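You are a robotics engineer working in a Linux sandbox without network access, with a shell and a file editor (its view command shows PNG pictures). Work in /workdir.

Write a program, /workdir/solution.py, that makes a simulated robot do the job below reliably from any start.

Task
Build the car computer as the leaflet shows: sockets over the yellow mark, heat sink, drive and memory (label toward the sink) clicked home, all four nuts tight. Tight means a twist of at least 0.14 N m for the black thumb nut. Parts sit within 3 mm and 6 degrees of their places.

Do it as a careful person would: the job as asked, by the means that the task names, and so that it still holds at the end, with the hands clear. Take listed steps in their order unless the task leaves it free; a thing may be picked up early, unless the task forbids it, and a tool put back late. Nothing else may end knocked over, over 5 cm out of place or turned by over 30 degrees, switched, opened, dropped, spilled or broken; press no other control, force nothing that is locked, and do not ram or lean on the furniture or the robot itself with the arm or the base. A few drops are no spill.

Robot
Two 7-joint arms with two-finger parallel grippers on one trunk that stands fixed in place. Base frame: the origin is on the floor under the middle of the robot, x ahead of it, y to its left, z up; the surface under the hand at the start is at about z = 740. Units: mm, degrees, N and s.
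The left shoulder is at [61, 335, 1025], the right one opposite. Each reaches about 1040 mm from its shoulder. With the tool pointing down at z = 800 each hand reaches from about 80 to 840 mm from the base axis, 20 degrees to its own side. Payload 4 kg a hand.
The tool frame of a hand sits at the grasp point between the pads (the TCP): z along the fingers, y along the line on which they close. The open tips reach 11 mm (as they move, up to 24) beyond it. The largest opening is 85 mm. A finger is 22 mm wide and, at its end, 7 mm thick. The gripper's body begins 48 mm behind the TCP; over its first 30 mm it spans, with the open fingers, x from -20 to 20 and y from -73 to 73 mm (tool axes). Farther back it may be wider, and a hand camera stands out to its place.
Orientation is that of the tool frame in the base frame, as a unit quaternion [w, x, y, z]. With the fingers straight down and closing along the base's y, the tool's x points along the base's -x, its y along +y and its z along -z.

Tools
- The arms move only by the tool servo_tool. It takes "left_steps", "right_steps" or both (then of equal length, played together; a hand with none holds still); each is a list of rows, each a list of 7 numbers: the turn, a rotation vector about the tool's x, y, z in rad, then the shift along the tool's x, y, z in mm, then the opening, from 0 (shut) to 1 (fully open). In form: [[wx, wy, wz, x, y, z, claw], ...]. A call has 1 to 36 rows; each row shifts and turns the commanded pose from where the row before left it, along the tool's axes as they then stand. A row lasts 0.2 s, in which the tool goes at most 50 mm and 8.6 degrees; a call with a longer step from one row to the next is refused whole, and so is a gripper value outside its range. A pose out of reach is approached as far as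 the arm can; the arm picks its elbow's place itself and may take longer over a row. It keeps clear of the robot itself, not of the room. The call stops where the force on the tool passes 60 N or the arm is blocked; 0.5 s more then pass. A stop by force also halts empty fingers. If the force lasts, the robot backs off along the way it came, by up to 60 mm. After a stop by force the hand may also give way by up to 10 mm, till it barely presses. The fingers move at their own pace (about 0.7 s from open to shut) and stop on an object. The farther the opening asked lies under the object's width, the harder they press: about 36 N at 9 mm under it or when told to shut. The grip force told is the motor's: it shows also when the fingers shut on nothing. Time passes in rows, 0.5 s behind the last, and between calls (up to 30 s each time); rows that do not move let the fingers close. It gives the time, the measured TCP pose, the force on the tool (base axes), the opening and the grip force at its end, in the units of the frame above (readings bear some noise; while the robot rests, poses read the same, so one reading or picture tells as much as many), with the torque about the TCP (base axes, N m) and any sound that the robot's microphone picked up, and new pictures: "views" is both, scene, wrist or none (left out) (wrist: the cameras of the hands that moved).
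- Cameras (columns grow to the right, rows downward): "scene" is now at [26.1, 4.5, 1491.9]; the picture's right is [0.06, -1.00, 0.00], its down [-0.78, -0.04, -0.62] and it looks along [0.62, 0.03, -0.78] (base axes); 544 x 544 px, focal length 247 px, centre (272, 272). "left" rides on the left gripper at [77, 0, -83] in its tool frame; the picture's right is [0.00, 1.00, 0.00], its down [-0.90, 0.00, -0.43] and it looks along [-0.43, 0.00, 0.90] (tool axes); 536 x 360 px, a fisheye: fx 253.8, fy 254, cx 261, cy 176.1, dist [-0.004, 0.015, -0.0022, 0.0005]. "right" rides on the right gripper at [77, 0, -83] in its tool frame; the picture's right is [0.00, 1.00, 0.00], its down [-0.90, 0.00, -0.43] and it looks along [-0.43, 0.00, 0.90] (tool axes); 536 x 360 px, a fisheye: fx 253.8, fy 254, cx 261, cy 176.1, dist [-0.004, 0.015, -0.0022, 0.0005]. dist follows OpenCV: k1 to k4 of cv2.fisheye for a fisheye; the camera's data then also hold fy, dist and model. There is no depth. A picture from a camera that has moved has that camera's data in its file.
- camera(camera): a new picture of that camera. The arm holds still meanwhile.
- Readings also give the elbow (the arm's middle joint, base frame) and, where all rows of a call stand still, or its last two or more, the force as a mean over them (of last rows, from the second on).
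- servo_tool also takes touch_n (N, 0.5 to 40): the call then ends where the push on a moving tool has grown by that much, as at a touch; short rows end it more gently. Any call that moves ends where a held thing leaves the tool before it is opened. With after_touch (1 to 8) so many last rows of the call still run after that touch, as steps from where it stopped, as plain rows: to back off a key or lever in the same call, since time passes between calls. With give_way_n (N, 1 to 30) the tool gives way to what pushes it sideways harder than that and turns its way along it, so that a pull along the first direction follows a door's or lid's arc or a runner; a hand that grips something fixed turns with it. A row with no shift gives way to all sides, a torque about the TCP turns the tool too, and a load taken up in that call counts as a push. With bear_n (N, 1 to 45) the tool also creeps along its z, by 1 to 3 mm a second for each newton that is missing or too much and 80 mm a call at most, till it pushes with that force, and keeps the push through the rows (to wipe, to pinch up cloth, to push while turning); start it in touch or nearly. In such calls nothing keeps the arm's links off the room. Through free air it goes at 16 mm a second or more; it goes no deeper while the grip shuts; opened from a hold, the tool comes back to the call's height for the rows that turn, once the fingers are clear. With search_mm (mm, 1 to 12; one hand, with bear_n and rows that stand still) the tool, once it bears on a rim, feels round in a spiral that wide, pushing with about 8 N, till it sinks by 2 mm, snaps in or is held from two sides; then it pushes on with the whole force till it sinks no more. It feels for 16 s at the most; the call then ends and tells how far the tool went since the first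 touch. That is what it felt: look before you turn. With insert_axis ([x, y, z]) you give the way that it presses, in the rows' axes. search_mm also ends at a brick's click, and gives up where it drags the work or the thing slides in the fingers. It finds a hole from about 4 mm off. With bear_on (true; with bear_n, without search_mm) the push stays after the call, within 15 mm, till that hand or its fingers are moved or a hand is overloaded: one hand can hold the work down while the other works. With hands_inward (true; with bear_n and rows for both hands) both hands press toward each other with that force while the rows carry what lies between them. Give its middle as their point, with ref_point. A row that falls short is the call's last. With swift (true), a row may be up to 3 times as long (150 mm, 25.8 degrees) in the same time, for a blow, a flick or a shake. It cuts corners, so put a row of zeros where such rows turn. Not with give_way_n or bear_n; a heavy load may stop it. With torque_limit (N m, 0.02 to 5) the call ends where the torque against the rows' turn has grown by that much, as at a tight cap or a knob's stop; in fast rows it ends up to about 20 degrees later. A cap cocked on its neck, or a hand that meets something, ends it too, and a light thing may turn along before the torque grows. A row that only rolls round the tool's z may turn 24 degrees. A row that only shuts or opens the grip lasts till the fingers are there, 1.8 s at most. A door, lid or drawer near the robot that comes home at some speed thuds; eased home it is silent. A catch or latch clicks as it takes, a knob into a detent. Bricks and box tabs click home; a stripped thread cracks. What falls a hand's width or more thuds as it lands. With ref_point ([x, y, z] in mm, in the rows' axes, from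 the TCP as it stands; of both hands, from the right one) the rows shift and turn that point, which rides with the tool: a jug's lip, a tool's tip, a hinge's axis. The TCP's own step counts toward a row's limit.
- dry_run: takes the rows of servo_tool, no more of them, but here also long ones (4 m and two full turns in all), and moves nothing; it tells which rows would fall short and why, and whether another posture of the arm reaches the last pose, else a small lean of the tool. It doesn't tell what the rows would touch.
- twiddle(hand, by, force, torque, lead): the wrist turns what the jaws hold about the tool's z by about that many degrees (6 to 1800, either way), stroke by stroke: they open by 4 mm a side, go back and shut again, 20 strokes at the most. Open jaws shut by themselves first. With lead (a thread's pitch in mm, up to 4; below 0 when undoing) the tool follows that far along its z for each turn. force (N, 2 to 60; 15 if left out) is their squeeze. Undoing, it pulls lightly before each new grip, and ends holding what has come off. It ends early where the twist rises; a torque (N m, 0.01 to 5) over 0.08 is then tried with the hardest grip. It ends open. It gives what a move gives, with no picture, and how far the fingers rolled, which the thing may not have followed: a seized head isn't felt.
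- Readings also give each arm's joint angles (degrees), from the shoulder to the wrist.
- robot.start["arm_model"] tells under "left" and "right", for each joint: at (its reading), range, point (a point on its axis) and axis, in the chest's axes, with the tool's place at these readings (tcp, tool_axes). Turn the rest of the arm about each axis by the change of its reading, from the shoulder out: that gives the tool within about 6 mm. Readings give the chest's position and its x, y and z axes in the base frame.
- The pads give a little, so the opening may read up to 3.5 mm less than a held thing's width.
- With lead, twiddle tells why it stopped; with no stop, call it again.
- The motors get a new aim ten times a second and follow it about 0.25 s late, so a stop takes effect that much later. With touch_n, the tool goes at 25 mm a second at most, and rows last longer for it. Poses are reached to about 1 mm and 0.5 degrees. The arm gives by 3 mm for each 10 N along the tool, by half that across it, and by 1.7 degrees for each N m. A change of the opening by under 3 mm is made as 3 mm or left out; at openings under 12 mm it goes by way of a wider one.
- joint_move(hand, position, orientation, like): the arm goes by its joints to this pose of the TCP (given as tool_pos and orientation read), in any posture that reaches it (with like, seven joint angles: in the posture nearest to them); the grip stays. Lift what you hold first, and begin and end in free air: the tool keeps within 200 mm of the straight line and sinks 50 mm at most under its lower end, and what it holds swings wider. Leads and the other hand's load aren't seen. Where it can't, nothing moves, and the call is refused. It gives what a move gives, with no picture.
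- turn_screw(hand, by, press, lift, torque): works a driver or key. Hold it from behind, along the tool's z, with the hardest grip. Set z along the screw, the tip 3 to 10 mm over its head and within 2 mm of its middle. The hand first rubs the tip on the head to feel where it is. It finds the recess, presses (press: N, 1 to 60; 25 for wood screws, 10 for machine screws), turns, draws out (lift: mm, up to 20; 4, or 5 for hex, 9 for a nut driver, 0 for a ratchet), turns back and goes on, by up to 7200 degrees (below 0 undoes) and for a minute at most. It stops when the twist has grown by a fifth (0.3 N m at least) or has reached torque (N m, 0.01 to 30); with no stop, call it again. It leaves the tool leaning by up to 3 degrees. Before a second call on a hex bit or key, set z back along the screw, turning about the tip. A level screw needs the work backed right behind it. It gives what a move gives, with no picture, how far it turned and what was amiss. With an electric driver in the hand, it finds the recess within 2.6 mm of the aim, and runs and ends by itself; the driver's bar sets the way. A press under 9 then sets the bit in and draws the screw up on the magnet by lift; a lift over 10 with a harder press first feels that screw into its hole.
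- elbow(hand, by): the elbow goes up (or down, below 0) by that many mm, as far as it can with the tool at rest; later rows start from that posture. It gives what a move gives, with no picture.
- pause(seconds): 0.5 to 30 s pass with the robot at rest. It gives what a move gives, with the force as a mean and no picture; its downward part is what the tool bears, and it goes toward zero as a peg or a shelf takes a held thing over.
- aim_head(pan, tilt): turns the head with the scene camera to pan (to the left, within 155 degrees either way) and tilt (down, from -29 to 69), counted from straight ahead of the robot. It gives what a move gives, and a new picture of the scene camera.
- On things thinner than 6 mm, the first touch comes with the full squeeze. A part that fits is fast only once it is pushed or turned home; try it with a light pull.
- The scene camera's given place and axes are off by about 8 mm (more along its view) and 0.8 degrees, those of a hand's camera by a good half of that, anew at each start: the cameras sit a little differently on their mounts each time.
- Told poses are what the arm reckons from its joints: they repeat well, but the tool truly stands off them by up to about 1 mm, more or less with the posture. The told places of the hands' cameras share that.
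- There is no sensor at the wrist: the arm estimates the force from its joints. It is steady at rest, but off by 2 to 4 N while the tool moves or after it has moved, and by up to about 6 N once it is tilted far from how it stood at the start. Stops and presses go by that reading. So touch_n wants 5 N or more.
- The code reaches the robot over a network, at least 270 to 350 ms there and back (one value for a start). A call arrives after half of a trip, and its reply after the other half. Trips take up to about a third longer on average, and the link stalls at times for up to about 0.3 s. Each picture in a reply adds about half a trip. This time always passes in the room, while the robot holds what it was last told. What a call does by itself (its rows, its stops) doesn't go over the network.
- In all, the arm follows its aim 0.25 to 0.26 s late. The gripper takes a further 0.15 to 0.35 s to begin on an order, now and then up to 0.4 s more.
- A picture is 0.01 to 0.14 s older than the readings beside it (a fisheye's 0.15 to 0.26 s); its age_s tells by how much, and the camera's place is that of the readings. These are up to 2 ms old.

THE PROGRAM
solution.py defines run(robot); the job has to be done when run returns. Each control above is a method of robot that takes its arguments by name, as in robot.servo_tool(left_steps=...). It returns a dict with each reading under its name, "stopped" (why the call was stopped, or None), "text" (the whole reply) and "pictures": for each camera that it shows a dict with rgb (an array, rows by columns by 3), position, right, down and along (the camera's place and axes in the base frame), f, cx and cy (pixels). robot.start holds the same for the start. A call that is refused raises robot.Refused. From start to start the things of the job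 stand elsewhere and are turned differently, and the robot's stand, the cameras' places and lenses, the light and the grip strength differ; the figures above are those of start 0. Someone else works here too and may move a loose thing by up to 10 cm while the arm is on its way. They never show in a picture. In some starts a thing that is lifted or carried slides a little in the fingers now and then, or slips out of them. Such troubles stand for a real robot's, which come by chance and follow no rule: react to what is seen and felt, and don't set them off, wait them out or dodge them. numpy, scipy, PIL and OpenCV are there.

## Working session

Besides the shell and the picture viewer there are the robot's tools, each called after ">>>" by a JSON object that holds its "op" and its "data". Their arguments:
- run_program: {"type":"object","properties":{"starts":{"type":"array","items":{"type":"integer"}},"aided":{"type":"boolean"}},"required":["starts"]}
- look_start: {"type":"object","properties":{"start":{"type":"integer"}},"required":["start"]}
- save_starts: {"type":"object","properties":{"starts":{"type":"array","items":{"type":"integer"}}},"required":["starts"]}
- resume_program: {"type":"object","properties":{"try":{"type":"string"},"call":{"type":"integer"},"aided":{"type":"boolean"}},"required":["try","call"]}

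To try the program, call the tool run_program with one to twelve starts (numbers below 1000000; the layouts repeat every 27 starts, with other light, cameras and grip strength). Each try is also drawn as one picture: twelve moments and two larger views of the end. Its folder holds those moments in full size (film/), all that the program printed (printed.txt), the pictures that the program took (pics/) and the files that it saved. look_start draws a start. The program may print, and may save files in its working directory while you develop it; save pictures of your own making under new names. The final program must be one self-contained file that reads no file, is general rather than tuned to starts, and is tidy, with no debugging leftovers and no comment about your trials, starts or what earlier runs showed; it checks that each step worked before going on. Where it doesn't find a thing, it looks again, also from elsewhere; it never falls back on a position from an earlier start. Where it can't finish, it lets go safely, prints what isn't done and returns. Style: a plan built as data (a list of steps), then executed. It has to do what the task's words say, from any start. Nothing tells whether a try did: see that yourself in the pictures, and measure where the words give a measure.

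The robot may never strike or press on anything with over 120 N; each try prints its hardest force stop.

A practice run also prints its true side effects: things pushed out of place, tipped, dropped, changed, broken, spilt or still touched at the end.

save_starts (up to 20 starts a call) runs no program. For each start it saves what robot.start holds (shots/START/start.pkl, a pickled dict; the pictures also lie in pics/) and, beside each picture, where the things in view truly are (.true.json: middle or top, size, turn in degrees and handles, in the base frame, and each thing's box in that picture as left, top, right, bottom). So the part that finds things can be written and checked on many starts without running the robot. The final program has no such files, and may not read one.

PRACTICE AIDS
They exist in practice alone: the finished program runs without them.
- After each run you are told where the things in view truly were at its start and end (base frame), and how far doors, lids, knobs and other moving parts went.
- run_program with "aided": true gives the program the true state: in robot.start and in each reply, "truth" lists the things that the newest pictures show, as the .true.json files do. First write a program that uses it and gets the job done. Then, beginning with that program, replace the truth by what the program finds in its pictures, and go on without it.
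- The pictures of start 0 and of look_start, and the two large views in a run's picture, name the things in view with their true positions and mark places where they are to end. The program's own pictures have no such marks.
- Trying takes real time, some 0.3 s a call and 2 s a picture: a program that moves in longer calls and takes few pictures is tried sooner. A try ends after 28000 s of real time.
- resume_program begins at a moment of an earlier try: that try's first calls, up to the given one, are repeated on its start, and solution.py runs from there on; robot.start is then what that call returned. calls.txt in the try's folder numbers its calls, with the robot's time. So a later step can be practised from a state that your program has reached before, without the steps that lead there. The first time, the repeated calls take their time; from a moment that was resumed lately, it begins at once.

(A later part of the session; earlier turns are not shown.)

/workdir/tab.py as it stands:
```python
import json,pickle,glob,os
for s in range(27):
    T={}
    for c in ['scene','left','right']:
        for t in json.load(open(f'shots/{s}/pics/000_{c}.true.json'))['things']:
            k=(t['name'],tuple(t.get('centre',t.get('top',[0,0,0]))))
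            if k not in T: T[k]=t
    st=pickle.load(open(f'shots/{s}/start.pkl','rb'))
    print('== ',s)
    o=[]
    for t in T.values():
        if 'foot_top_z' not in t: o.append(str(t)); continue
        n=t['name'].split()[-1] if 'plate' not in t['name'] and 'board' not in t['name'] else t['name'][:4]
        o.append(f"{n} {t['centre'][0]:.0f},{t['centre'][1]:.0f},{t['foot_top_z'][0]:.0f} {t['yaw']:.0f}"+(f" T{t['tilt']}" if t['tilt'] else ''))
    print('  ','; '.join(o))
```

```bash
cd /workdir; cat dev/util.py dev/e6.py dev/env.py dev/t.py; cat dev/pr.sh
```

```text
import pickle
def short(r,h):
    t=[l[:200] for l in r['text'].split('\n') if not l.startswith(('left_','right_','chest','head','t:','stopped in','left joints','right joints'))]
    return f"t={r.get('t')} {r.get(h+'_tool_pos')} F={r.get(h+'_ft_force')} T={r.get(h+'_wrist_torque')} w={r.get(h+'_grip_width')} gf={r.get(h+'_finger_force')} stop={(r['stopped'] or '')[:170]} {t}"
SHOTS=[]
_look=Arm.look
def _logged(self,tag=''):
    reply=self.call("camera",camera=self.name); pic=reply["pictures"][self.name]
    shot=Shot(pic,self.mount,self.opening); self.bias=shot.tool[:3,3]-self.read("tool_pos")
    SHOTS.append(dict(hand=self.name,pic=pic,mount=self.mount.copy(),opening=self.opening,tag=tag,truth=reply.get('truth'),items=[]))
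    shot.log=SHOTS[-1]
    pickle.dump(SHOTS[-1],open(f'shot{len(SHOTS)-1:03d}.pkl','wb'))
    return shot
Arm.look=_logged
def note(shot,name,pose):
    shot.log['items'].append((name,pose)); shot.log['mount']=shot.mount.copy()
    pickle.dump(shot.log,open(f'shot{[i for i,s in enumerate(SHOTS) if s is shot.log][0]:03d}.pkl','wb'))
def ps(p): return f"{p[:3,3].round(2).tolist()} {rotation_vector(p[:3,:3]).round(2).tolist()}"
def truths(rd,name): return [t for t in rd['truth'] if t['name']==name]
def tpose(t,dz,dyaw=90): return flat(t['centre'][0],t['centre'][1],t['foot_top_z'][0]+dz,t['yaw']+dyaw)
def view_pose(target,dist,yaw,lean=(0,0,0),off=-8):
    p=tool_pose((0,0,0),yaw,lean); c=p@CAMERA_IN_TOOL
    d=c[:3,:3]@np.array([0,math.sin(math.radians(off)),math.cos(math.radians(off))])
    return shifted(p,np.array(target)-dist*d-c[:3,3])
def settle(A,g,tol=.35,n=4):
    for i in range(n):
        e=A.pose[:3,3]-g[:3,3]
        if i and np.hypot(*e[:2])<tol and abs(e[2])<1: break
        A.move(g if i<2 else shifted(g,e*.4))
def calib(A,solids,name,guess,target):
    mid=A.bearing(target)+180; across=spin(UP,mid-180)[:,1]; out=spin(UP,mid-180)[:,0]
    S=[]
    for dy,lean in ((0,0*across),(75,-8*across),(135,-25*across),(40,-12*across+20*out),(-40,-12*across-20*out),(-75,-8*across),(-135,-25*across)):
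        g=view_pose(target,200,mid+dy,lean); A.move(g); S.append(A.look('cal'))
        print('  view',gap(A.pose,g),A.posture(g)[1],A.read('joint angles'))
    (pose,),q=calibrate(A.mount,[(solids,guess)],S)
    for s in S: note(s,name,pose)
    print('calibrated',A.name,A.mount.round(2),ps(pose),q)
    return pose
def resumed(robot,start,run):
    import glob
    if 'arm_model' not in robot.start:
        s0=pickle.load(open(f'/workdir/shots/{start}/start.pkl','rb')); robot.start['arm_model']=s0['arm_model']
    rd=dict(robot.start); L=Arm(robot,'left',rd); R=Arm(robot,'right',rd)
    for r in run:
      for f in sorted(glob.glob(f'/workdir/runs/{r}*/shot*.pkl')):
        d=pickle.load(open(f,'rb')); A=L if d['hand']=='left' else R; A.mount[:]=d['mount']
    L.look(); R.look()
    return L,R
def measure(A,solids,name,guess,views,dist=175,slack=(5,5,3,2,2,5),h=10,reaches=(8,6,4,2.5,1.5,1.5),safe=900):
    S=[]
    for y in views:
        y,lean=y if isinstance(y,tuple) else (y,(0,0,0))
        v=view_pose(guess[:3,3]+h*UP,dist,y,lean)
        if np.linalg.norm(v[:2,3]-A.pose[:2,3])>100: A.move(shifted(A.pose,max(0,safe-A.pose[2,3])*UP),shifted(v,max(0,safe-v[2,3])*UP),v)
        else: A.move(v)
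        S.append(A.look(name))
    p,q=fit(solids,guess,S,slack,reaches)
    for s in S: note(s,name,p)
    print('measured',name,ps(p),round(q,2)); return p
def pick(A,g,opening):
    A.grip(opening); A.move(raised(g,40)); settle(A,raised(g,15)); r=A.move(g,speed=4,touch_n=8); print(' down',short(r,A.name))
    before=A.pose; A.grip(0); print(' grip',short(A.call('pause',seconds=.5),A.name)); return before
def inhand(A,solids,name,held,slack=(2,2,1,3,3,3)):
    s=A.look('held'); p,q=fit(solids,s.tool@held,[s],slack); note(s,name,p)
    h=inverse(s.tool)@p; print(' in hand change',ps(inverse(held)@h),round(q,2)); return h
def press(A,goal,forces,n=5,**kw):
    for f in forces:
        r=A.play(A.still(n),bear_n=f,**kw); print('  bear',f,(A.pose[:3,3]-goal[:3,3]).round(1),short(r,A.name))
        if 'snap' in r['text']: print('KEYS',[k for k in r if k not in('text','pictures')]); return True
def vp(target,dist,yaw,pitch=0,roll=0):
    p=tool_pose((0,0,0),yaw)@frame(turn=spin((1,0,0),roll)@spin((0,1,0),pitch)); c=p@CAMERA_IN_TOOL
    d=c[:3,:3]@np.array([0,math.sin(math.radians(-8)),math.cos(math.radians(-8))])
    return shifted(p,np.array(target)-dist*d-c[:3,3])
def reachable(A,target,dist,dy,pitch,roll=0):
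    b=A.bearing(target); across=spin(UP,b)[:,1]
    for lean in (0,8,16,24,32):
        p=vp(target,dist,b+180+dy,pitch,roll)
        p=frame(target,spin(across,-lean))@frame(-np.array(target))@p
        if A.posture(p)[1]>30: return p
def go(A,v,safe=900):
    if np.linalg.norm(v[:2,3]-A.pose[:2,3])>100 and min(v[2,3],A.pose[2,3])<safe: r=A.move(shifted(A.pose,max(0,safe-A.pose[2,3])*UP),shifted(v,max(0,safe-v[2,3])*UP),v,speed=48,turn=8.4)
    else: r=A.move(v,speed=48,turn=8.4)
    if r['stopped'] or gap(A.pose,v)[0]>3: print('OFF',gap(A.pose,v),short(r,A.name),A.read('joint angles'),A.posture(v))
def run(robot):
    rd=dict(robot.start); L=Arm(robot,'left',rd); R=Arm(robot,'right',rd); T=dict(rd)
    pickle.dump(T['truth'],open('truth.pkl','wb'))
    base=np.array(truths(T,'computer base plate')[0]['centre'],float)-[0,0,15]
    R.move(tool_pose((430,-380,1000),200))
    for A in (L,R):
        for x,y in ((420,300),(570,300),(720,300),(720,80),(570,80),(420,80)):
            t=np.array([x,A.side*y,745.]); go(A,reachable(A,t,280,0,8)); A.look('survey')
        for dy,pitch,roll in ((0,0,0),(70,-10,0),(130,-15,0),(30,0,20),(-30,0,-20),(-70,-10,0),(-130,-15,0)):
            v=reachable(A,base,210,dy,pitch,roll)
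            if v is None: print('no view',dy); continue
            go(A,v); A.look('cal')
        names=['main board','blue memory card','red flash drive','blue heat sink'] if A is L else ['top plate with fan','brass spacer','black thumb nut']
        for n in names:
            for t in sorted(truths(T,n),key=lambda t:t['centre'][1]):
                for dy,pitch in ((-40,-8),(40,-8)):
                    v=reachable(A,np.array(t['centre'],float),185,dy,pitch)
                    if v is None: print('no view',n); continue
                    go(A,v,880); A.look(n)
        go(A,tool_pose((430,A.side*380,1000),180))
    print('done',rd['t'])
import glob,pickle,sys,os
_ns=globals()
for _f in sorted(glob.glob('/workdir/src/*.py')):
    exec(compile(open(_f).read(),_f,'exec'),_ns)
def draw(shot,items,scale=3,crop=None,reach=1.5,flip=False):
    im=cv2.resize(np.clip(shot.image,0,255).astype(np.uint8)[:,:,::-1],None,fx=scale,fy=scale,interpolation=cv2.INTER_CUBIC)
    allp=[]
    for solids,pose in items:
        eye=shot.pose[:3,3]
        pts=np.concatenate([p[0] for s in solids if s.tint for p in s.outline(apply(inverse(pose),eye))])
        w=apply(pose,pts); k=~hidden(solids,pose,eye,w,-.15); w=w[k]; vis=shot.sees(w)
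        for p,v in zip(shot.project(w),vis):
            q=(p+.5)*scale-.5; allp.append(q)
            if abs(q).max()<1e4: cv2.circle(im,(int(round(q[0]*16)),int(round(q[1]*16))),14,(0,255,255) if v else (255,0,255),-1,cv2.LINE_AA,4)
    if crop:
        allp=np.array(allp); c=(allp.min(0)+allp.max(0))/2
        im=cv2.getRectSubPix(im,(crop[0],crop[1]),(float(c[0]),float(c[1])))
    return im
def grid(ims,n):
    ims=list(ims)
    while len(ims)%n: ims.append(np.zeros_like(ims[0]))
    return np.vstack([np.hstack(ims[i:i+n]) for i in range(0,len(ims),n)])
def load(run,pat='*'):
    out=[]; cams={'left':Camera(),'right':Camera()}
    for f in sorted(glob.glob(f'/workdir/runs/{run}/shot{pat}.pkl')):
        d=pickle.load(open(f,'rb')); c=cams[d['hand']]; c.remount(d['mount'])
        if 'grey' in d: c.grey=d['grey']
        s=Shot(d['pic'],c,d['opening']); s.log=d; out.append(s)
    return out
def show(s,scale=3,crop=(400,400),raw=False):
    items=[(globals()[n],p) for n,p in s.log['items']]
    if not items: return cv2.resize(np.clip(s.image,0,255).astype(np.uint8)[:,88:448,::-1],crop,interpolation=cv2.INTER_CUBIC)
    return draw(s,items,scale,crop)
def loadcal(r):
    M=pickle.load(open('/workdir/dev/mounts.pkl','rb'))[r]; S=load(r)
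    for h in ('left','right'):
        C=[s for s in S if s.log['hand']==h and s.log['tag']=='survey']; C[0].camera.remount(M[h]); C[0].camera.balance(C)
    return S,pickle.load(open(f'/workdir/runs/{r}/truth.pkl','rb')),M
RUNS=[os.path.basename(d) for d in sorted(glob.glob('/workdir/runs/01[12]_start*'))]
def crop(s,p,sc=3,sz=(300,300)):
    q=s.project(np.array([p],float))[0]
    im=cv2.resize(np.clip(s.image,0,255).astype(np.uint8)[:,:,::-1],None,fx=sc,fy=sc,interpolation=cv2.INTER_CUBIC)
    return cv2.getRectSubPix(im,sz,(float(q[0]*sc),float(q[1]*sc)))
np.set_printoptions(suppress=True,linewidth=200)
import time
NAMES={'work board':'grey work board','base plate':'computer base plate','main board':'main board','top plate':'top plate with fan','heat sink':'blue heat sink','memory card':'blue memory card','flash drive':'red flash drive','spacer':'brass spacer','thumb nut':'black thumb nut'}
def versus(th,T):
    c=apply(th.pose,(corners_of(th.kind.solids).min(0)+corners_of(th.kind.solids).max(0))/2); tt=[t for t in T if t['name']==NAMES[th.kind.name]]
    t=min(tt,key=lambda t:np.linalg.norm(t['centre'][:2]-c[:2])) if tt else None
    if t is None or np.linalg.norm(t['centre'][:2]-c[:2])>15: return f"{th.match:.2f}({c[0]:.0f},{c[1]:.0f})"
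    d=c-t['centre']; o=f"{th.match:.2f}[{d[0]:.0f},{d[1]:.0f},{d[2]:.0f}"
    if t['tilt'] or tilt_of(th.pose)>2: o+=f" T{tilt_of(th.pose):.0f}/{t['tilt']}"
    per={'heat sink':90,'top plate':180,'flash drive':180}.get(th.kind.name,360)
    if th.kind.name not in('spacer','thumb nut'):
        e=(heading(th.pose[:3,0])-t['yaw']-90+per/2)%per-per/2
        if abs(e)>1.5: o+=f" y{e:.0f}"
    return o+']'
exec(open('/workdir/dev/env.py').read())
for r in RUNS:
    S,T,M=loadcal(r)
    V=Votes([s for s in S if s.log['tag']=='survey'],(230,-520),(900,480)); print(r)
    found=[]; allowed=None
    for K in (WORK,BASE,BOARD,SINK,PLATE,DRIVE,CARD,SPACER,NUT):
        t0=time.time(); o=[]
        for i,poses in zip(range(K.count+(K.size<45)),V.search(K,.25,allowed)):
            th=recognise(K,poses,V,found); o.append(th)
        o.sort(key=lambda t:-t.match)
        for th in o[:K.count]:
            found.append(th)
            if K is not WORK: V.explain(th)
        if K is WORK: w=o[0].pose[:3,3]; allowed=lambda p:(p[:,0]>w[0]-390)&(p[:,0]<w[0]+150)
        print('  ',K.name,round(time.time()-t0,1),*[versus(t,T) for t in o])
    for K in (SINK,DRIVE,CARD,SPACER,NUT):
        o=[]; t0=time.time()
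        for th in [t for t in found if t.kind is K]:
            C=sorted([s for s in S if s.log['tag']==NAMES[K.name]],key=lambda s:np.linalg.norm(s.project(th.middle[None])[0]-(261,140)))[:2]
            W=Votes(C,th.middle[:2]-40,th.middle[:2]+40); others=[t for t in found if t is not th]
            for t in others:
                if t.kind is not WORK: W.explain(t)
            for poses in W.search(K,.2): o.append(recognise(K,poses,W,others)); break
        print('   close',K.name,round(time.time()-t0,1),*[versus(t,T) for t in o])
#!/bin/bash
cat /workdir/runs/$1*/printed.txt | sed 's/the commanded pose now lies on the row.s line, as far along as the tool got//; s/the force on the tool changed by as much as was asked/TOUCH/' | cut -c1-${2:-400}
```

```bash
cd /workdir; cat dev/e4.py dev/e5.py; python3 tab.py | head -120
```

```text
def run(robot):
    L,R=resumed(robot,7,['008']); L.claw=0.
    T=pickle.load(open('/workdir/shots/7/start.pkl','rb'))
    import json
    T={'truth':json.load(open('/workdir/shots/7/pics/000_scene.true.json'))['things']}
    b=pickle.load(open('/workdir/runs/008_start7/shot011.pkl','rb'))['items'][0][1]
    base=pickle.load(open('/workdir/runs/008_start7/shot000.pkl','rb'))['items'][0][1]
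    goal=L.pose
    press(L,goal,(15,25,35,45))
    L.move(raised(L.pose,8),speed=3,touch_n=8); print(' pull',short(L.call('pause',seconds=.5),'left'))
    L.grip(52); L.move(raised(goal,100),speed=20)
    for solids,hold,name,tn,dz,seat,w,h in ((DRIVE,DRIVE_HOLDER,'DRIVE','red flash drive',0,b@frame((0,-33,2)),8,20),(CARD,CARD_HOLDER,'CARD','blue memory card',0,b@frame((40,0,1)),2,16)):
        g0=tpose(truths(T,tn)[0],-1)
        p=measure(L,solids+hold,name,g0,[(70,(0,0,0)),(50,(0,-20,0))],reaches=(5,4,2.5,1.5,1.5))
        g=p@tool_pose((0,0,tip_reach(w)+h),90); pick(L,g,w+14); held=inverse(L.pose)@p
        held[1,3]=0
        r=L.move(raised(g,40),speed=5); print(' lift',short(r,'left')); inhand(L,solids,name,held)
        L.move(raised(g,130),raised(seat@inverse(held),100),speed=25)
        L.move(raised(seat@inverse(held),20),speed=25); inhand(L,solids,name,held)
        goal=seat@inverse(held); settle(L,raised(goal,11))
        r=L.move(raised(goal,-3),speed=1.5,touch_n=8); print(' touch',L.pose[:3,3]-goal[:3,3],short(r,'left'))
        if not press(L,goal,(15,25,35,45)):
            press(L,goal,(35,),search_mm=3)
        L.move(raised(L.pose,8),speed=3,touch_n=8); print(' pull',short(L.call('pause',seconds=.5),'left'))
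        L.grip(w+12); L.move(raised(goal,100),speed=20)
        measure(L,solids,name,seat,[(60,(0,-15,0))],dist=185,reaches=(5,4,2.5,1.5,1.5))
    L.move(tool_pose((430,380,1000),160))
    R.move(tool_pose((base[0,3],base[1,3]-50,950),200))
    b=calib(R,BOARD,'BOARD',b,b[:3,3]+20*UP)
    print(ps(b))
    sp=truths(T,'brass spacer')
    for t,(x,y) in zip(sp,STUDS):
        p=measure(R,SPACER,'SPACER',flat(*t['centre'][:2],t['foot_top_z'][0]-1,0),[200,260],h=25,slack=(5,5,3,1,1,1))
        yaw=270
        g=tool_pose(p[:3,3]+(tip_reach(12)+27)*UP,yaw); pick(R,g,24); held=inverse(R.pose)@p; held[1,3]=0
        R.move(raised(g,60),speed=15); held=inhand(R,SPACER,'SPACER',held,(2,.3,1,2,3,3))
        seat=b@frame((x,y,0)); goal=tool_pose((0,0,0),yaw); goal=shifted(goal,seat[:3,3]-apply(goal,held[:3,3]))
        R.move(raised(g,130),raised(goal,100),raised(goal,66),speed=25); inhand(R,SPACER,'SPACER',held,(2,.3,1,2,3,3))
        settle(R,raised(goal,61))
        r=R.move(raised(goal,45),speed=2,touch_n=8); print(' onto stud',R.pose[:3,3]-goal[:3,3],short(r,'right'))
        if r['stopped']: press(R,goal,(8,),search_mm=3)
        r=R.move(raised(goal,-2),speed=5,touch_n=8); print(' down',R.pose[:3,3]-goal[:3,3],short(r,'right'))
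        R.grip(22); R.move(raised(goal,100),speed=20)
    R.look('done')
def run(robot):
    L,R=resumed(robot,7,['008','009']); R.claw=22.
    import json
    T={'truth':json.load(open('/workdir/shots/7/pics/000_scene.true.json'))['things']}
    base=flat(587.7,22.4,757.2,1.06)
    TOPS=[Box((-68,-80,-6),(68,80,0),'dark')]+[Rod(x,y,5.9,11.6,56.6,'brass') for x,y in STUDS]+[Rod(x,y,2.3,56.6,68,'any') for x,y in STUDS]
    globals()['TOPS']=TOPS
    R.grip(60)
    base=measure(R,TOPS,'TOPS',base,[200,260,140],dist=200,h=40,slack=(2,2,1,.3,.3,2),reaches=(4,2.5,1.5,1.5))
    p=measure(R,PLATE,'PLATE',tpose(truths(T,'top plate with fan')[0],2),[180,240],dist=185)
    g=p@tool_pose((0,0,tip_reach(48)+2),180); pick(R,g,62); held=inverse(R.pose)@p
    R.move(raised(g,40),speed=10); held=inhand(R,PLATE,'PLATE',held)
    seat=base@frame((0,0,59.6)); R.move(raised(g,110),raised(seat@inverse(held),35),speed=25); held=inhand(R,PLATE,'PLATE',held)
    goal=seat@inverse(held); settle(R,raised(goal,15)); R.look('hover')
    r=R.move(raised(goal,-3),speed=2,touch_n=8); print(' onto studs',R.pose[:3,3]-goal[:3,3],short(r,'right'))
    if R.pose[2,3]-goal[2,3]>3: press(R,goal,(8,),search_mm=3)
    press(R,goal,(8,))
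    R.grip(62); R.move(raised(goal,80),speed=20)
    top=measure(R,PLATE,'PLATE',seat,[200,260],dist=185); print('plate on base',ps(inverse(base)@top))
    nuts=truths(T,'black thumb nut')
    for k,(t,(x,y)) in enumerate(zip(nuts[:2],STUDS[::-1])):
        p=measure(R,NUT,'NUT',flat(*t['centre'][:2],t['foot_top_z'][0]-.5,0),[200,260],h=8,dist=165,slack=(5,5,3,1,1,1))
        yaw=210
        g=tool_pose(p[:3,3]+(tip_reach(22)+5)*UP,yaw); pick(R,g,36); held=inverse(R.pose)@p; held[1,3]=0
        R.move(raised(g,60),speed=15); held=inhand(R,NUT,'NUT',held,(2,.3,1,2,3,3))
        seat=top@frame((x,y,0)); goal=tool_pose((0,0,0),yaw); goal=shifted(goal,seat[:3,3]-apply(goal,held[:3,3]))
        R.move(raised(g,130),raised(goal,60),raised(goal,20),speed=25); inhand(R,NUT,'NUT',held,(2,.3,1,2,3,3))
        settle(R,raised(goal,13))
        r=R.move(raised(goal,2),speed=1.5,touch_n=7); print(' onto stud',R.pose[:3,3]-goal[:3,3],short(r,'right'))
        press(R,goal,(5,))
        for i in range(6):
            r=R.call('twiddle',hand='right',by=360 if i==0 else 1080,lead=(0.8,1.25)[k],torque=0.2); print('  twiddle',(R.pose[:3,3]-goal[:3,3]).round(1),short(r,'right'),r['stopped'],R.read('joint angles'))
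            R.claw=R.opening
            s=R.look('nut'); pn,q=fit(NUT,frame(apply(R.pose,held[:3,3])),[s],(.5,.5,3,1,1,1)); note(s,'NUT',pn); print('   nut at',(pn[:3,3]-seat[:3,3]).round(2),round(q,2),[t['foot_top_z'] for t in s.log['truth'] if 'nut' in t['name']])
            if r['stopped']: break
        R.grip(34); R.move(raised(R.pose,60))
==  0
   comp 638,22,752 -90; main 722,222,762 -90; top  723,-178,762 -90; spacer 546,-3,752 -9; spacer 478,-151,740 70; spacer 505,-139,740 175; spacer 625,-260,752 30; sink 606,346,740 -87; card 618,267,753 -90; drive 558,267,753 -90; nut 505,-37,740 61; nut 523,-185,752 -51; nut 575,-252,752 32; nut 527,-272,752 21; grey 658,22,740 -90
==  1
   comp 678,-69,752 28; main 791,138,762 -90; top  790,-262,762 -90; spacer 530,-161,740 -26; spacer 660,-394,740 -157; spacer 517,-268,740 159; spacer 700,-392,740 10; sink 627,126,752 154; card 686,183,753 -90; drive 626,183,753 -90; nut 544,-261,740 -89 T180; nut 544,-216,740 103; nut 617,-430,740 -104; nut 586,-352,752 138
==  2
   comp 594,17,752 -91; main 682,216,762 -91; top  676,-184,762 -91; spacer 447,-26,740 6; spacer 500,-151,752 -124; spacer 466,28,740 20; spacer 499,-98,752 -134; sink 646,326,740 -3 T36; card 578,263,753 -91; drive 518,263,753 -91; nut 502,-3,752 88; nut 437,-160,740 -43; nut 516,-236,752 45; nut 428,-231,740 3; grey 614,17,740 -91
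==  3
   comp 588,22,752 -90; main 672,222,762 -90; top  673,-178,762 -90; spacer 510,-130,752 116; spacer 431,-29,740 -175; spacer 440,32,738 -88 T90; spacer 435,-87,740 -145; sink 502,334,740 -135 T20; card 568,267,753 -90; drive 508,267,753 -90; nut 570,-296,740 -33; nut 433,-191,740 140; nut 501,-298,740 -121; nut 450,-322,740 -29; grey 608,22,740 -90; leaflet 874,28,740 -92
==  4
   comp 648,-83,752 -91; main 738,115,762 -91; top  728,-285,762 -91; spacer 461,-220,740 120; spacer 498,-281,740 175; spacer 528,-177,752 57; spacer 575,-285,752 -108; sink 633,34,752 4; card 634,162,753 -91; drive 574,164,753 -91; nut 535,-134,752 60; nut 477,-73,740 -128; nut 468,-331,740 107; nut 538,-390,735 104 T38; grey 668,-84,740 -91
==  5
   comp 588,22,752 -90; main 672,222,762 -90; top  673,-178,762 -90; spacer 460,-130,740 179; spacer 476,-59,752 -43; spacer 501,-190,752 -55; spacer 452,-182,740 -10; sink 593,347,740 -128 T14; card 568,267,753 -90; drive 508,267,753 -90; nut 431,-84,740 58; nut 430,28,740 -94 T180; nut 530,-297,740 -2; nut 433,-261,740 137; grey 608,22,740 -90
==  6
   comp 588,22,752 -90; main 672,222,762 -90; top  673,-178,762 -90; spacer 415,-128,740 -139; spacer 502,-190,752 -109; spacer 470,-139,752 -119; spacer 540,-127,752 104; sink 616,334,740 -25 T21; card 568,267,753 -90; drive 508,267,753 -90; nut 451,31,740 -75; nut 454,-29,740 50; nut 526,-337,740 -163; nut 457,-197,740 -118; grey 608,22,740 -90; leaflet 873,14,740 -90
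==  7
   comp 588,22,752 -90; main 672,222,762 -90; top  673,-178,762 -90; spacer 424,-41,740 156; spacer 565,-294,740 -180; spacer 442,-159,740 -49; spacer 414,-69,740 -66; sink 426,186,740 130; card 568,267,753 -90; drive 508,267,753 -90; nut 451,-108,740 -170; nut 440,-6,740 -93; nut 454,-240,740 107; nut 543,-246,752 -113; grey 608,22,740 -90; {'name': 'green work shorts', 'centre': [582.0, 481.0, 773.0], 'corners': [[477.0, 536.0, 741.0], [508.0, 388.0, 774.0], [731.0, 443.0, 742.0], [706.0, 562.0, 743.0]], 'top_z': 855.0, 'own_corners': [[572.0, 435.0, 741.0], [701.0, 444.0, 741.0], [700.0, 548.0, 745.0], [552.0, 574.0, 742.0]], 'lies_open': 0.18, 'neck': [658.0, 501.0, 741.0], 'box': [151, 237, 208, 284]}
==  8
   comp 588,22,752 -90; main 672,222,762 -90; top  673,-178,762 -90; spacer 435,-15,740 174; spacer 441,18,740 -97; spacer 487,-1,752 -162; spacer 444,-162,740 112; sink 509,318,752 13; card 568,267,753 -90; drive 508,267,753 -90; nut 611,-305,736 134 T90; nut 469,-124,752 115; nut 475,-245,752 -69; nut 428,-248,740 -69; {'name': 'green work shorts', 'centre': [582.0, 481.0, 773.0], 'corners': [[477.0, 536.0, 741.0], [508.0, 388.0, 774.0], [731.0, 444.0, 742.0], [706.0, 562.0, 743.0]], 'top_z': 855.0, 'own_corners': [[572.0, 435.0, 741.0], [701.0, 444.0, 741.0], [700.0, 549.0, 745.0], [552.0, 574.0, 742.0]], 'lies_open': 0.18, 'neck': [658.0, 501.0, 741.0], 'box': [92, 225, 161, 285]}; grey 608,22,740 -90
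==  9
   comp 588,22,752 -90; main 672,222,762 -90; top  673,-178,762 -90; spacer 545,-136,752 38; spacer 490,18,752 -179; spacer 412,-193,740 -94; spacer 594,-304,738 178 T90; sink 516,338,740 23 T18; card 568,267,753 -90; drive 508,267,753 -90; nut 497,-141,752 92; nut 451,-73,740 163; nut 547,-296,740 -126; nut 531,-200,752 -73; grey 608,22,740 -90; {'name': 'green work shorts', 'centre': [582.0, 481.0, 773.0], 'corners': [[477.0, 536.0, 741.0], [508.0, 388.0, 774.0], [731.0, 444.0, 742.0], [706.0, 562.0, 743.0]], 'top_z': 855.0, 'own_corners': [[572.0, 435.0, 741.0], [701.0, 444.0, 741.0], [700.0, 549.0, 745.0], [552.0, 574.0, 742.0]], 'lies_open': 0.18, 'neck': [658.0, 501.0, 741.0], 'box': [141, 181, 203, 234]}
==  10
   comp 676,26,752 -7; main 772,222,762 -90; top  773,-178,762 -90; spacer 556,-144,740 -66; spacer 515,-51,740 -157; spacer 518,-104,740 118; spacer 692,-138,752 118; sink 615,211,752 -54; card 668,267,753 -90; drive 608,267,753 -90; nut 613,-112,752 8; nut 545,5,740 158; nut 557,-251,740 -35; nut 653,-323,740 96 T180; grey 708,22,740 -90; {'name': 'green work shorts', 'centre': [682.0, 481.0, 773.0], 'corners': [[577.0, 536.0, 741.0], [608.0, 388.0, 774.0], [831.0, 444.0, 742.0], [806.0, 562.0, 743.0]], 'top_z': 855.0, 'own_corners': [[672.0, 436.0, 741.0], [801.0, 444.0, 741.0], [800.0, 549.0, 745.0], [652.0, 574.0, 742.0]], 'lies_open': 0.18, 'neck': [758.0, 501.0, 741.0], 'box': [80, 283, 146, 340]}
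==  11
   comp 638,-28,752 -90; main 722,172,762 -90; top  723,-228,762 -90; spacer 549,-28,752 18; spacer 625,-303,752 -97; spacer 482,-233,740 -34; spacer 491,-145,740 -170; sink 472,204,740 139; card 618,217,753 -90; drive 558,217,753 -90; nut 482,-104,740 -29; nut 538,-113,752 -132; nut 536,-253,752 159; nut 519,-346,740 2; {'name': 'green work shorts', 'centre': [632.0, 431.0, 773.0], 'corners': [[527.0, 486.0, 741.0], [558.0, 338.0, 774.0], [781.0, 394.0, 742.0], [756.0, 512.0, 743.0]], 'top_z': 855.0, 'own_corners': [[622.0, 385.0, 741.0], [751.0, 394.0, 741.0], [750.0, 499.0, 745.0], [602.0, 524.0, 742.0]], 'lies_open': 0.18, 'neck': [708.0, 451.0, 741.0], 'box': [136, 267, 192, 315]}; grey 658,-28,740 -90
==  12
   comp 638,22,752 -90; main 722,222,762 -90; top  723,-178,762 -90; spacer 605,-130,752 -136; spacer 530,-58,752 28; spacer 498,-136,740 170; spacer 640,-305,740 80; sink 575,142,752 -24; card 618,267,753 -90; drive 558,267,753 -90; nut 497,-58,740 -174; nut 493,11,740 -56; nut 570,-302,740 -31; nut 523,-254,752 123; grey 658,22,740 -90
==  13
   comp 638,22,752 -90; main 722,222,762 -90; top  723,-178,762 -90; spacer 492,-118,738 91 T90; spacer 584,-115,752 -171; spacer 526,-192,752 29; spacer 544,-46,752 -139; sink 502,133,740 145 T17; card 618,267,753 -90; drive 558,267,753 -90; nut 470,-136,740 89; nut 466,-76,740 -138; nut 523,-339,740 -156; nut 583,-210,752 -77; grey 658,22,740 -90; {'name': 'green work shorts', 'centre': [632.0, 481.0, 773.0], 'corners': [[527.0, 536.0, 741.0], [558.0, 388.0, 774.0], [781.0, 444.0, 742.0], [756.0, 562.0, 743.0]], 'top_z': 855.0, 'own_corners': [[622.0, 435.0, 741.0], [751.0, 444.0, 741.0], [750.0, 549.0, 745.0], [602.0, 574.0, 742.0]], 'lies_open': 0.18, 'neck': [708.0, 501.0, 741.0], 'box': [133, 222, 188, 270]}
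==  14
   comp 640,-28,752 -90; main 724,172,762 -90; top  726,-228,762 -90; spacer 511,-71,740 -161; spacer 490,-150,740 -143; spacer 528,-211,752 117; spacer 619,-164,752 127; sink 496,134,740 26 T21; card 620,217,753 -90; drive 560,216,753 -90; nut 470,-112,740 49; nut 574,-226,752 154; nut 510,-257,740 -76; nut 472,-328,740 55; {'name': 'green work shorts', 'centre': [632.0, 431.0, 773.0], 'corners': [[527.0, 486.0, 741.0], [558.0, 338.0, 774.0], [781.0, 394.0, 742.0], [756.0, 512.0, 743.0]], 'top_z': 855.0, 'own_corners': [[622.0, 385.0, 741.0], [751.0, 394.0, 741.0], [750.0, 499.0, 745.0], [602.0, 524.0, 742.0]], 'lies_open': 0.18, 'neck': [708.0, 451.0, 741.0], 'box': [109, 250, 167, 302]}; grey 660,-28,740 -90
==  15
   comp 588,22,752 -90; main 672,222,762 -90; top  673,-178,762 -90; spacer 591,-209,752 -118; spacer 409,-120,740 -43; spacer 476,-49,752 -73; spacer 432,22,740 -145; sink 458,252,740 -6 T35; card 568,267,753 -90; drive 508,267,753 -90; nut 420,-81,740 -157; nut 438,-15,740 -58; nut 546,-302,740 140; nut 493,-319,740 -75; grey 608,22,740 -90; {'name': 'green work shorts', 'centre': [582.0, 481.0, 773.0], 'corners': [[477.0, 536.0, 741.0], [508.0, 388.0, 774.0], [731.0, 444.0, 742.0], [706.0, 562.0, 743.0]], 'top_z': 855.0, 'own_corners': [[572.0, 435.0, 741.0], [701.0, 444.0, 741.0], [700.0, 549.0, 745.0], [552.0, 574.0, 742.0]], 'lies_open': 0.18, 'neck': [658.0, 501.0, 741.0], 'box': [129, 203, 187, 252]}
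==  16
   comp 596,12,752 -90; main 679,212,762 -90; top  682,-188,762 -90; spacer 449,-42,740 -31; spacer 540,-151,752 28; spacer 488,-54,752 -93; spacer 552,-113,752 164; sink 421,227,740 121; card 574,257,753 -90; drive 514,256,753 -90; nut 569,-210,752 91; nut 448,-187,740 45; nut 517,-208,752 -90; nut 447,-298,740 15; grey 616,12,740 -90; {'name': 'green work shorts', 'centre': [582.0, 481.0, 773.0], 'corners': [[477.0, 536.0, 741.0], [508.0, 388.0, 774.0], [731.0, 443.0, 742.0], [706.0, 562.0, 743.0]], 'top_z': 855.0, 'own_corners': [[572.0, 435.0, 741.0], [701.0, 444.0, 741.0], [700.0, 548.0, 745.0], [552.0, 574.0, 742.0]], 'lies_open': 0.18, 'neck': [658.0, 501.0, 741.0], 'box': [126, 287, 183, 337]}
==  17
   comp 688,22,752 -90; main 772,222,762 -90; top  773,-178,762 -90; spacer 562,-95,740 -158; spacer 674,-305,740 35; spacer 540,-202,738 100 T90; spacer 533,-142,740 -153; sink 577,172,752 18; card 668,267,753 -90; drive 608,267,753 -90; nut 518,-83,740 2; nut 508,-178,740 -95; nut 624,-232,752 25; nut 581,-295,740 -68
==  18
   comp 588,22,752 -90; main 672,222,762 -90; top  673,-178,762 -90; spacer 566,-292,740 -87; spacer 433,-43,740 130; spacer 411,-193,740 76; spacer 459,-45,740 -87; sink 451,156,740 87 T23; card 568,267,753 -90; drive 508,267,753 -90; nut 587,-110,752 134; nut 581,-249,752 -45; nut 507,-225,752 -139; nut 505,-295,740 -111; grey 608,22,740 -90; {'name': 'green work shorts', 'centre': [582.0, 481.0, 773.0], 'corners': [[477.0, 536.0, 741.0], [508.0, 388.0, 774.0], [731.0, 444.0, 742.0], [706.0, 562.0, 743.0]], 'top_z': 855.0, 'own_corners': [[572.0, 435.0, 741.0], [701.0, 444.0, 741.0], [700.0, 549.0, 745.0], [552.0, 574.0, 742.0]], 'lies_open': 0.18, 'neck': [658.0, 501.0, 741.0], 'box': [93, 231, 162, 291]}
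==  19
   comp 599,8,752 88; main 672,222,762 -90; top  673,-178,762 -90; spacer 477,21,752 -128; spacer 487,-124,752 -164; spacer 443,1,740 98; spacer 592,-162,752 -32; sink 556,153,752 77; card 568,267,753 -90; drive 508,267,753 -90; nut 586,-115,752 152; nut 416,-74,740 -108; nut 512,-308,740 73; nut 553,-292,740 64; grey 608,22,740 -90; {'name': 'green work shorts', 'centre': [582.0, 481.0, 773.0], 'corners': [[477.0, 536.0, 741.0], [508.0, 388.0, 774.0], [731.0, 444.0, 742.0], [706.0, 562.0, 743.0]], 'top_z': 855.0, 'own_corners': [[572.0, 435.0, 741.0], [701.0, 444.0, 741.0], [700.0, 549.0, 745.0], [552.0, 574.0, 742.0]], 'lies_open': 0.18, 'neck': [658.0, 501.0, 741.0], 'box': [94, 183, 167, 246]}
==  20
   comp 459,31,739 -83 T8; main 672,222,762 -90; top  673,-178,762 -90; spacer 596,-83,752 -73; spacer 507,-156,752 180; spacer 491,-123,752 102; spacer 561,-270,752 29; sink 433,203,740 -46; card 568,267,753 -90; drive 508,267,753 -90; nut 538,-112,752 -10; nut 435,-142,740 -164; nut 466,-294,735 144 T90; nut 481,-325,740 138; grey 608,22,740 -90
==  21
   comp 594,13,752 -89; main 676,214,762 -89; top  681,-186,762 -89; spacer 433,-59,740 -127; spacer 464,-116,740 -44; spacer 581,-311,738 1 T90; spacer 438,-174,740 72; sink 442,134,740 -45; card 571,257,753 -89; drive 511,257,753 -89; nut 478,-6,752 -114; nut 543,-108,752 -50; nut 556,-335,740 -51; nut 429,-253,740 162; grey 614,13,740 -89
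==  22
   comp 638,-28,752 -90; main 722,172,762 -90; top  723,-228,762 -90; spacer 472,-172,740 -12; spacer 525,-22,752 1; spacer 493,-76,740 -78; spacer 491,-228,738 86 T90; sink 524,106,752 -94; card 618,217,753 -90; drive 558,217,753 -90; nut 524,-153,752 107; nut 590,-170,752 -178; nut 483,-298,740 33; nut 495,-377,740 15; grey 658,-28,740 -90; {'name': 'green work shorts', 'centre': [632.0, 431.0, 773.0], 'corners': [[527.0, 486.0, 741.0], [558.0, 338.0, 774.0], [781.0, 394.0, 742.0], [756.0, 512.0, 743.0]], 'top_z': 855.0, 'own_corners': [[622.0, 385.0, 741.0], [751.0, 394.0, 741.0], [750.0, 499.0, 745.0], [602.0, 524.0, 742.0]], 'lies_open': 0.18, 'neck': [708.0, 451.0, 741.0], 'box': [91, 259, 157, 319]}
==  23
   comp 688,-78,752 -90; main 772,122,762 -90; top  773,-278,762 -90; spacer 645,-185,752 35; spacer 545,-253,740 -35; spacer 663,-252,752 115; spacer 604,-268,752 126; sink 670,41,752 89; card 668,167,753 -90; drive 608,167,753 -90; nut 535,-109,740 -13; nut 533,-157,740 -79 T180; nut 583,-320,752 -2; nut 535,-416,740 -180; grey 708,-78,740 -90; {'name': 'green work shorts', 'centre': [682.0, 381.0, 773.0], 'corners': [[577.0, 436.0, 741.0], [608.0, 288.0, 774.0], [831.0, 344.0, 742.0], [806.0, 462.0, 743.0]], 'top_z': 855.0, 'own_corners': [[672.0, 336.0, 741.0], [801.0, 344.0, 741.0], [800.0, 449.0, 745.0], [652.0, 474.0, 742.0]], 'lies_open': 0.18, 'neck': [758.0, 401.0, 741.0], 'box': [120, 239, 180, 292]}
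==  24
   comp 588,22,752 -90; main 672,222,762 -90; top  673,-178,762 -90; spacer 428,3,740 96; spacer 558,-122,752 -114; spacer 559,-152,752 -119; spacer 462,-175,740 -114; sink 428,257,740 -45; card 568,267,753 -90; drive 508,267,753 -90; nut 575,-275,752 79; nut 471,13,752 -167; nut 519,-290,740 163; nut 447,-290,740 14; grey 608,22,740 -90
==  25
   comp 607,-83,752 161; main 722,122,762 -90; top  723,-278,762 -90; spacer 638,-322,752 30; spacer 533,-286,752 -147; spacer 484,-239,740 80; spacer 500,-278,740 -135; sink 543,104,752 -50; card 618,167,753 -90; drive 558,167,753 -90; nut 628,-377,752 -178; nut 519,-206,752 146; nut 583,-306,752 100; nut 557,-409,740 135 T180; grey 658,-78,740 -90
==  26
   comp 638,-28,752 -90; main 722,172,762 -90; top  723,-228,762 -90; spacer 571,-188,752 -155; spacer 622,-141,752 -67; spacer 493,-115,740 54; spacer 489,-153,738 -90 T90; sink 492,140,740 48 T14; card 618,217,753 -90; drive 558,217,753 -90; nut 537,-76,752 -116; nut 613,-356,740 -36; nut 591,-251,752 4; nut 463,-266,740 0; grey 658,-28,740 -90; {'name': 'green work shorts', 'centre': [632.0, 431.0, 773.0], 'corners': [[527.0, 486.0, 741.0], [558.0, 338.0, 774.0], [781.0, 394.0, 742.0], [756.0, 512.0, 743.0]], 'top_z': 855.0, 'own_corners': [[622.0, 385.0, 741.0], [751.0, 394.0, 741.0], [750.0, 499.0, 745.0], [602.0, 524.0, 742.0]], 'lies_open': 0.18, 'neck': [708.0, 451.0, 741.0], 'box': [73, 270, 145, 335]}
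```

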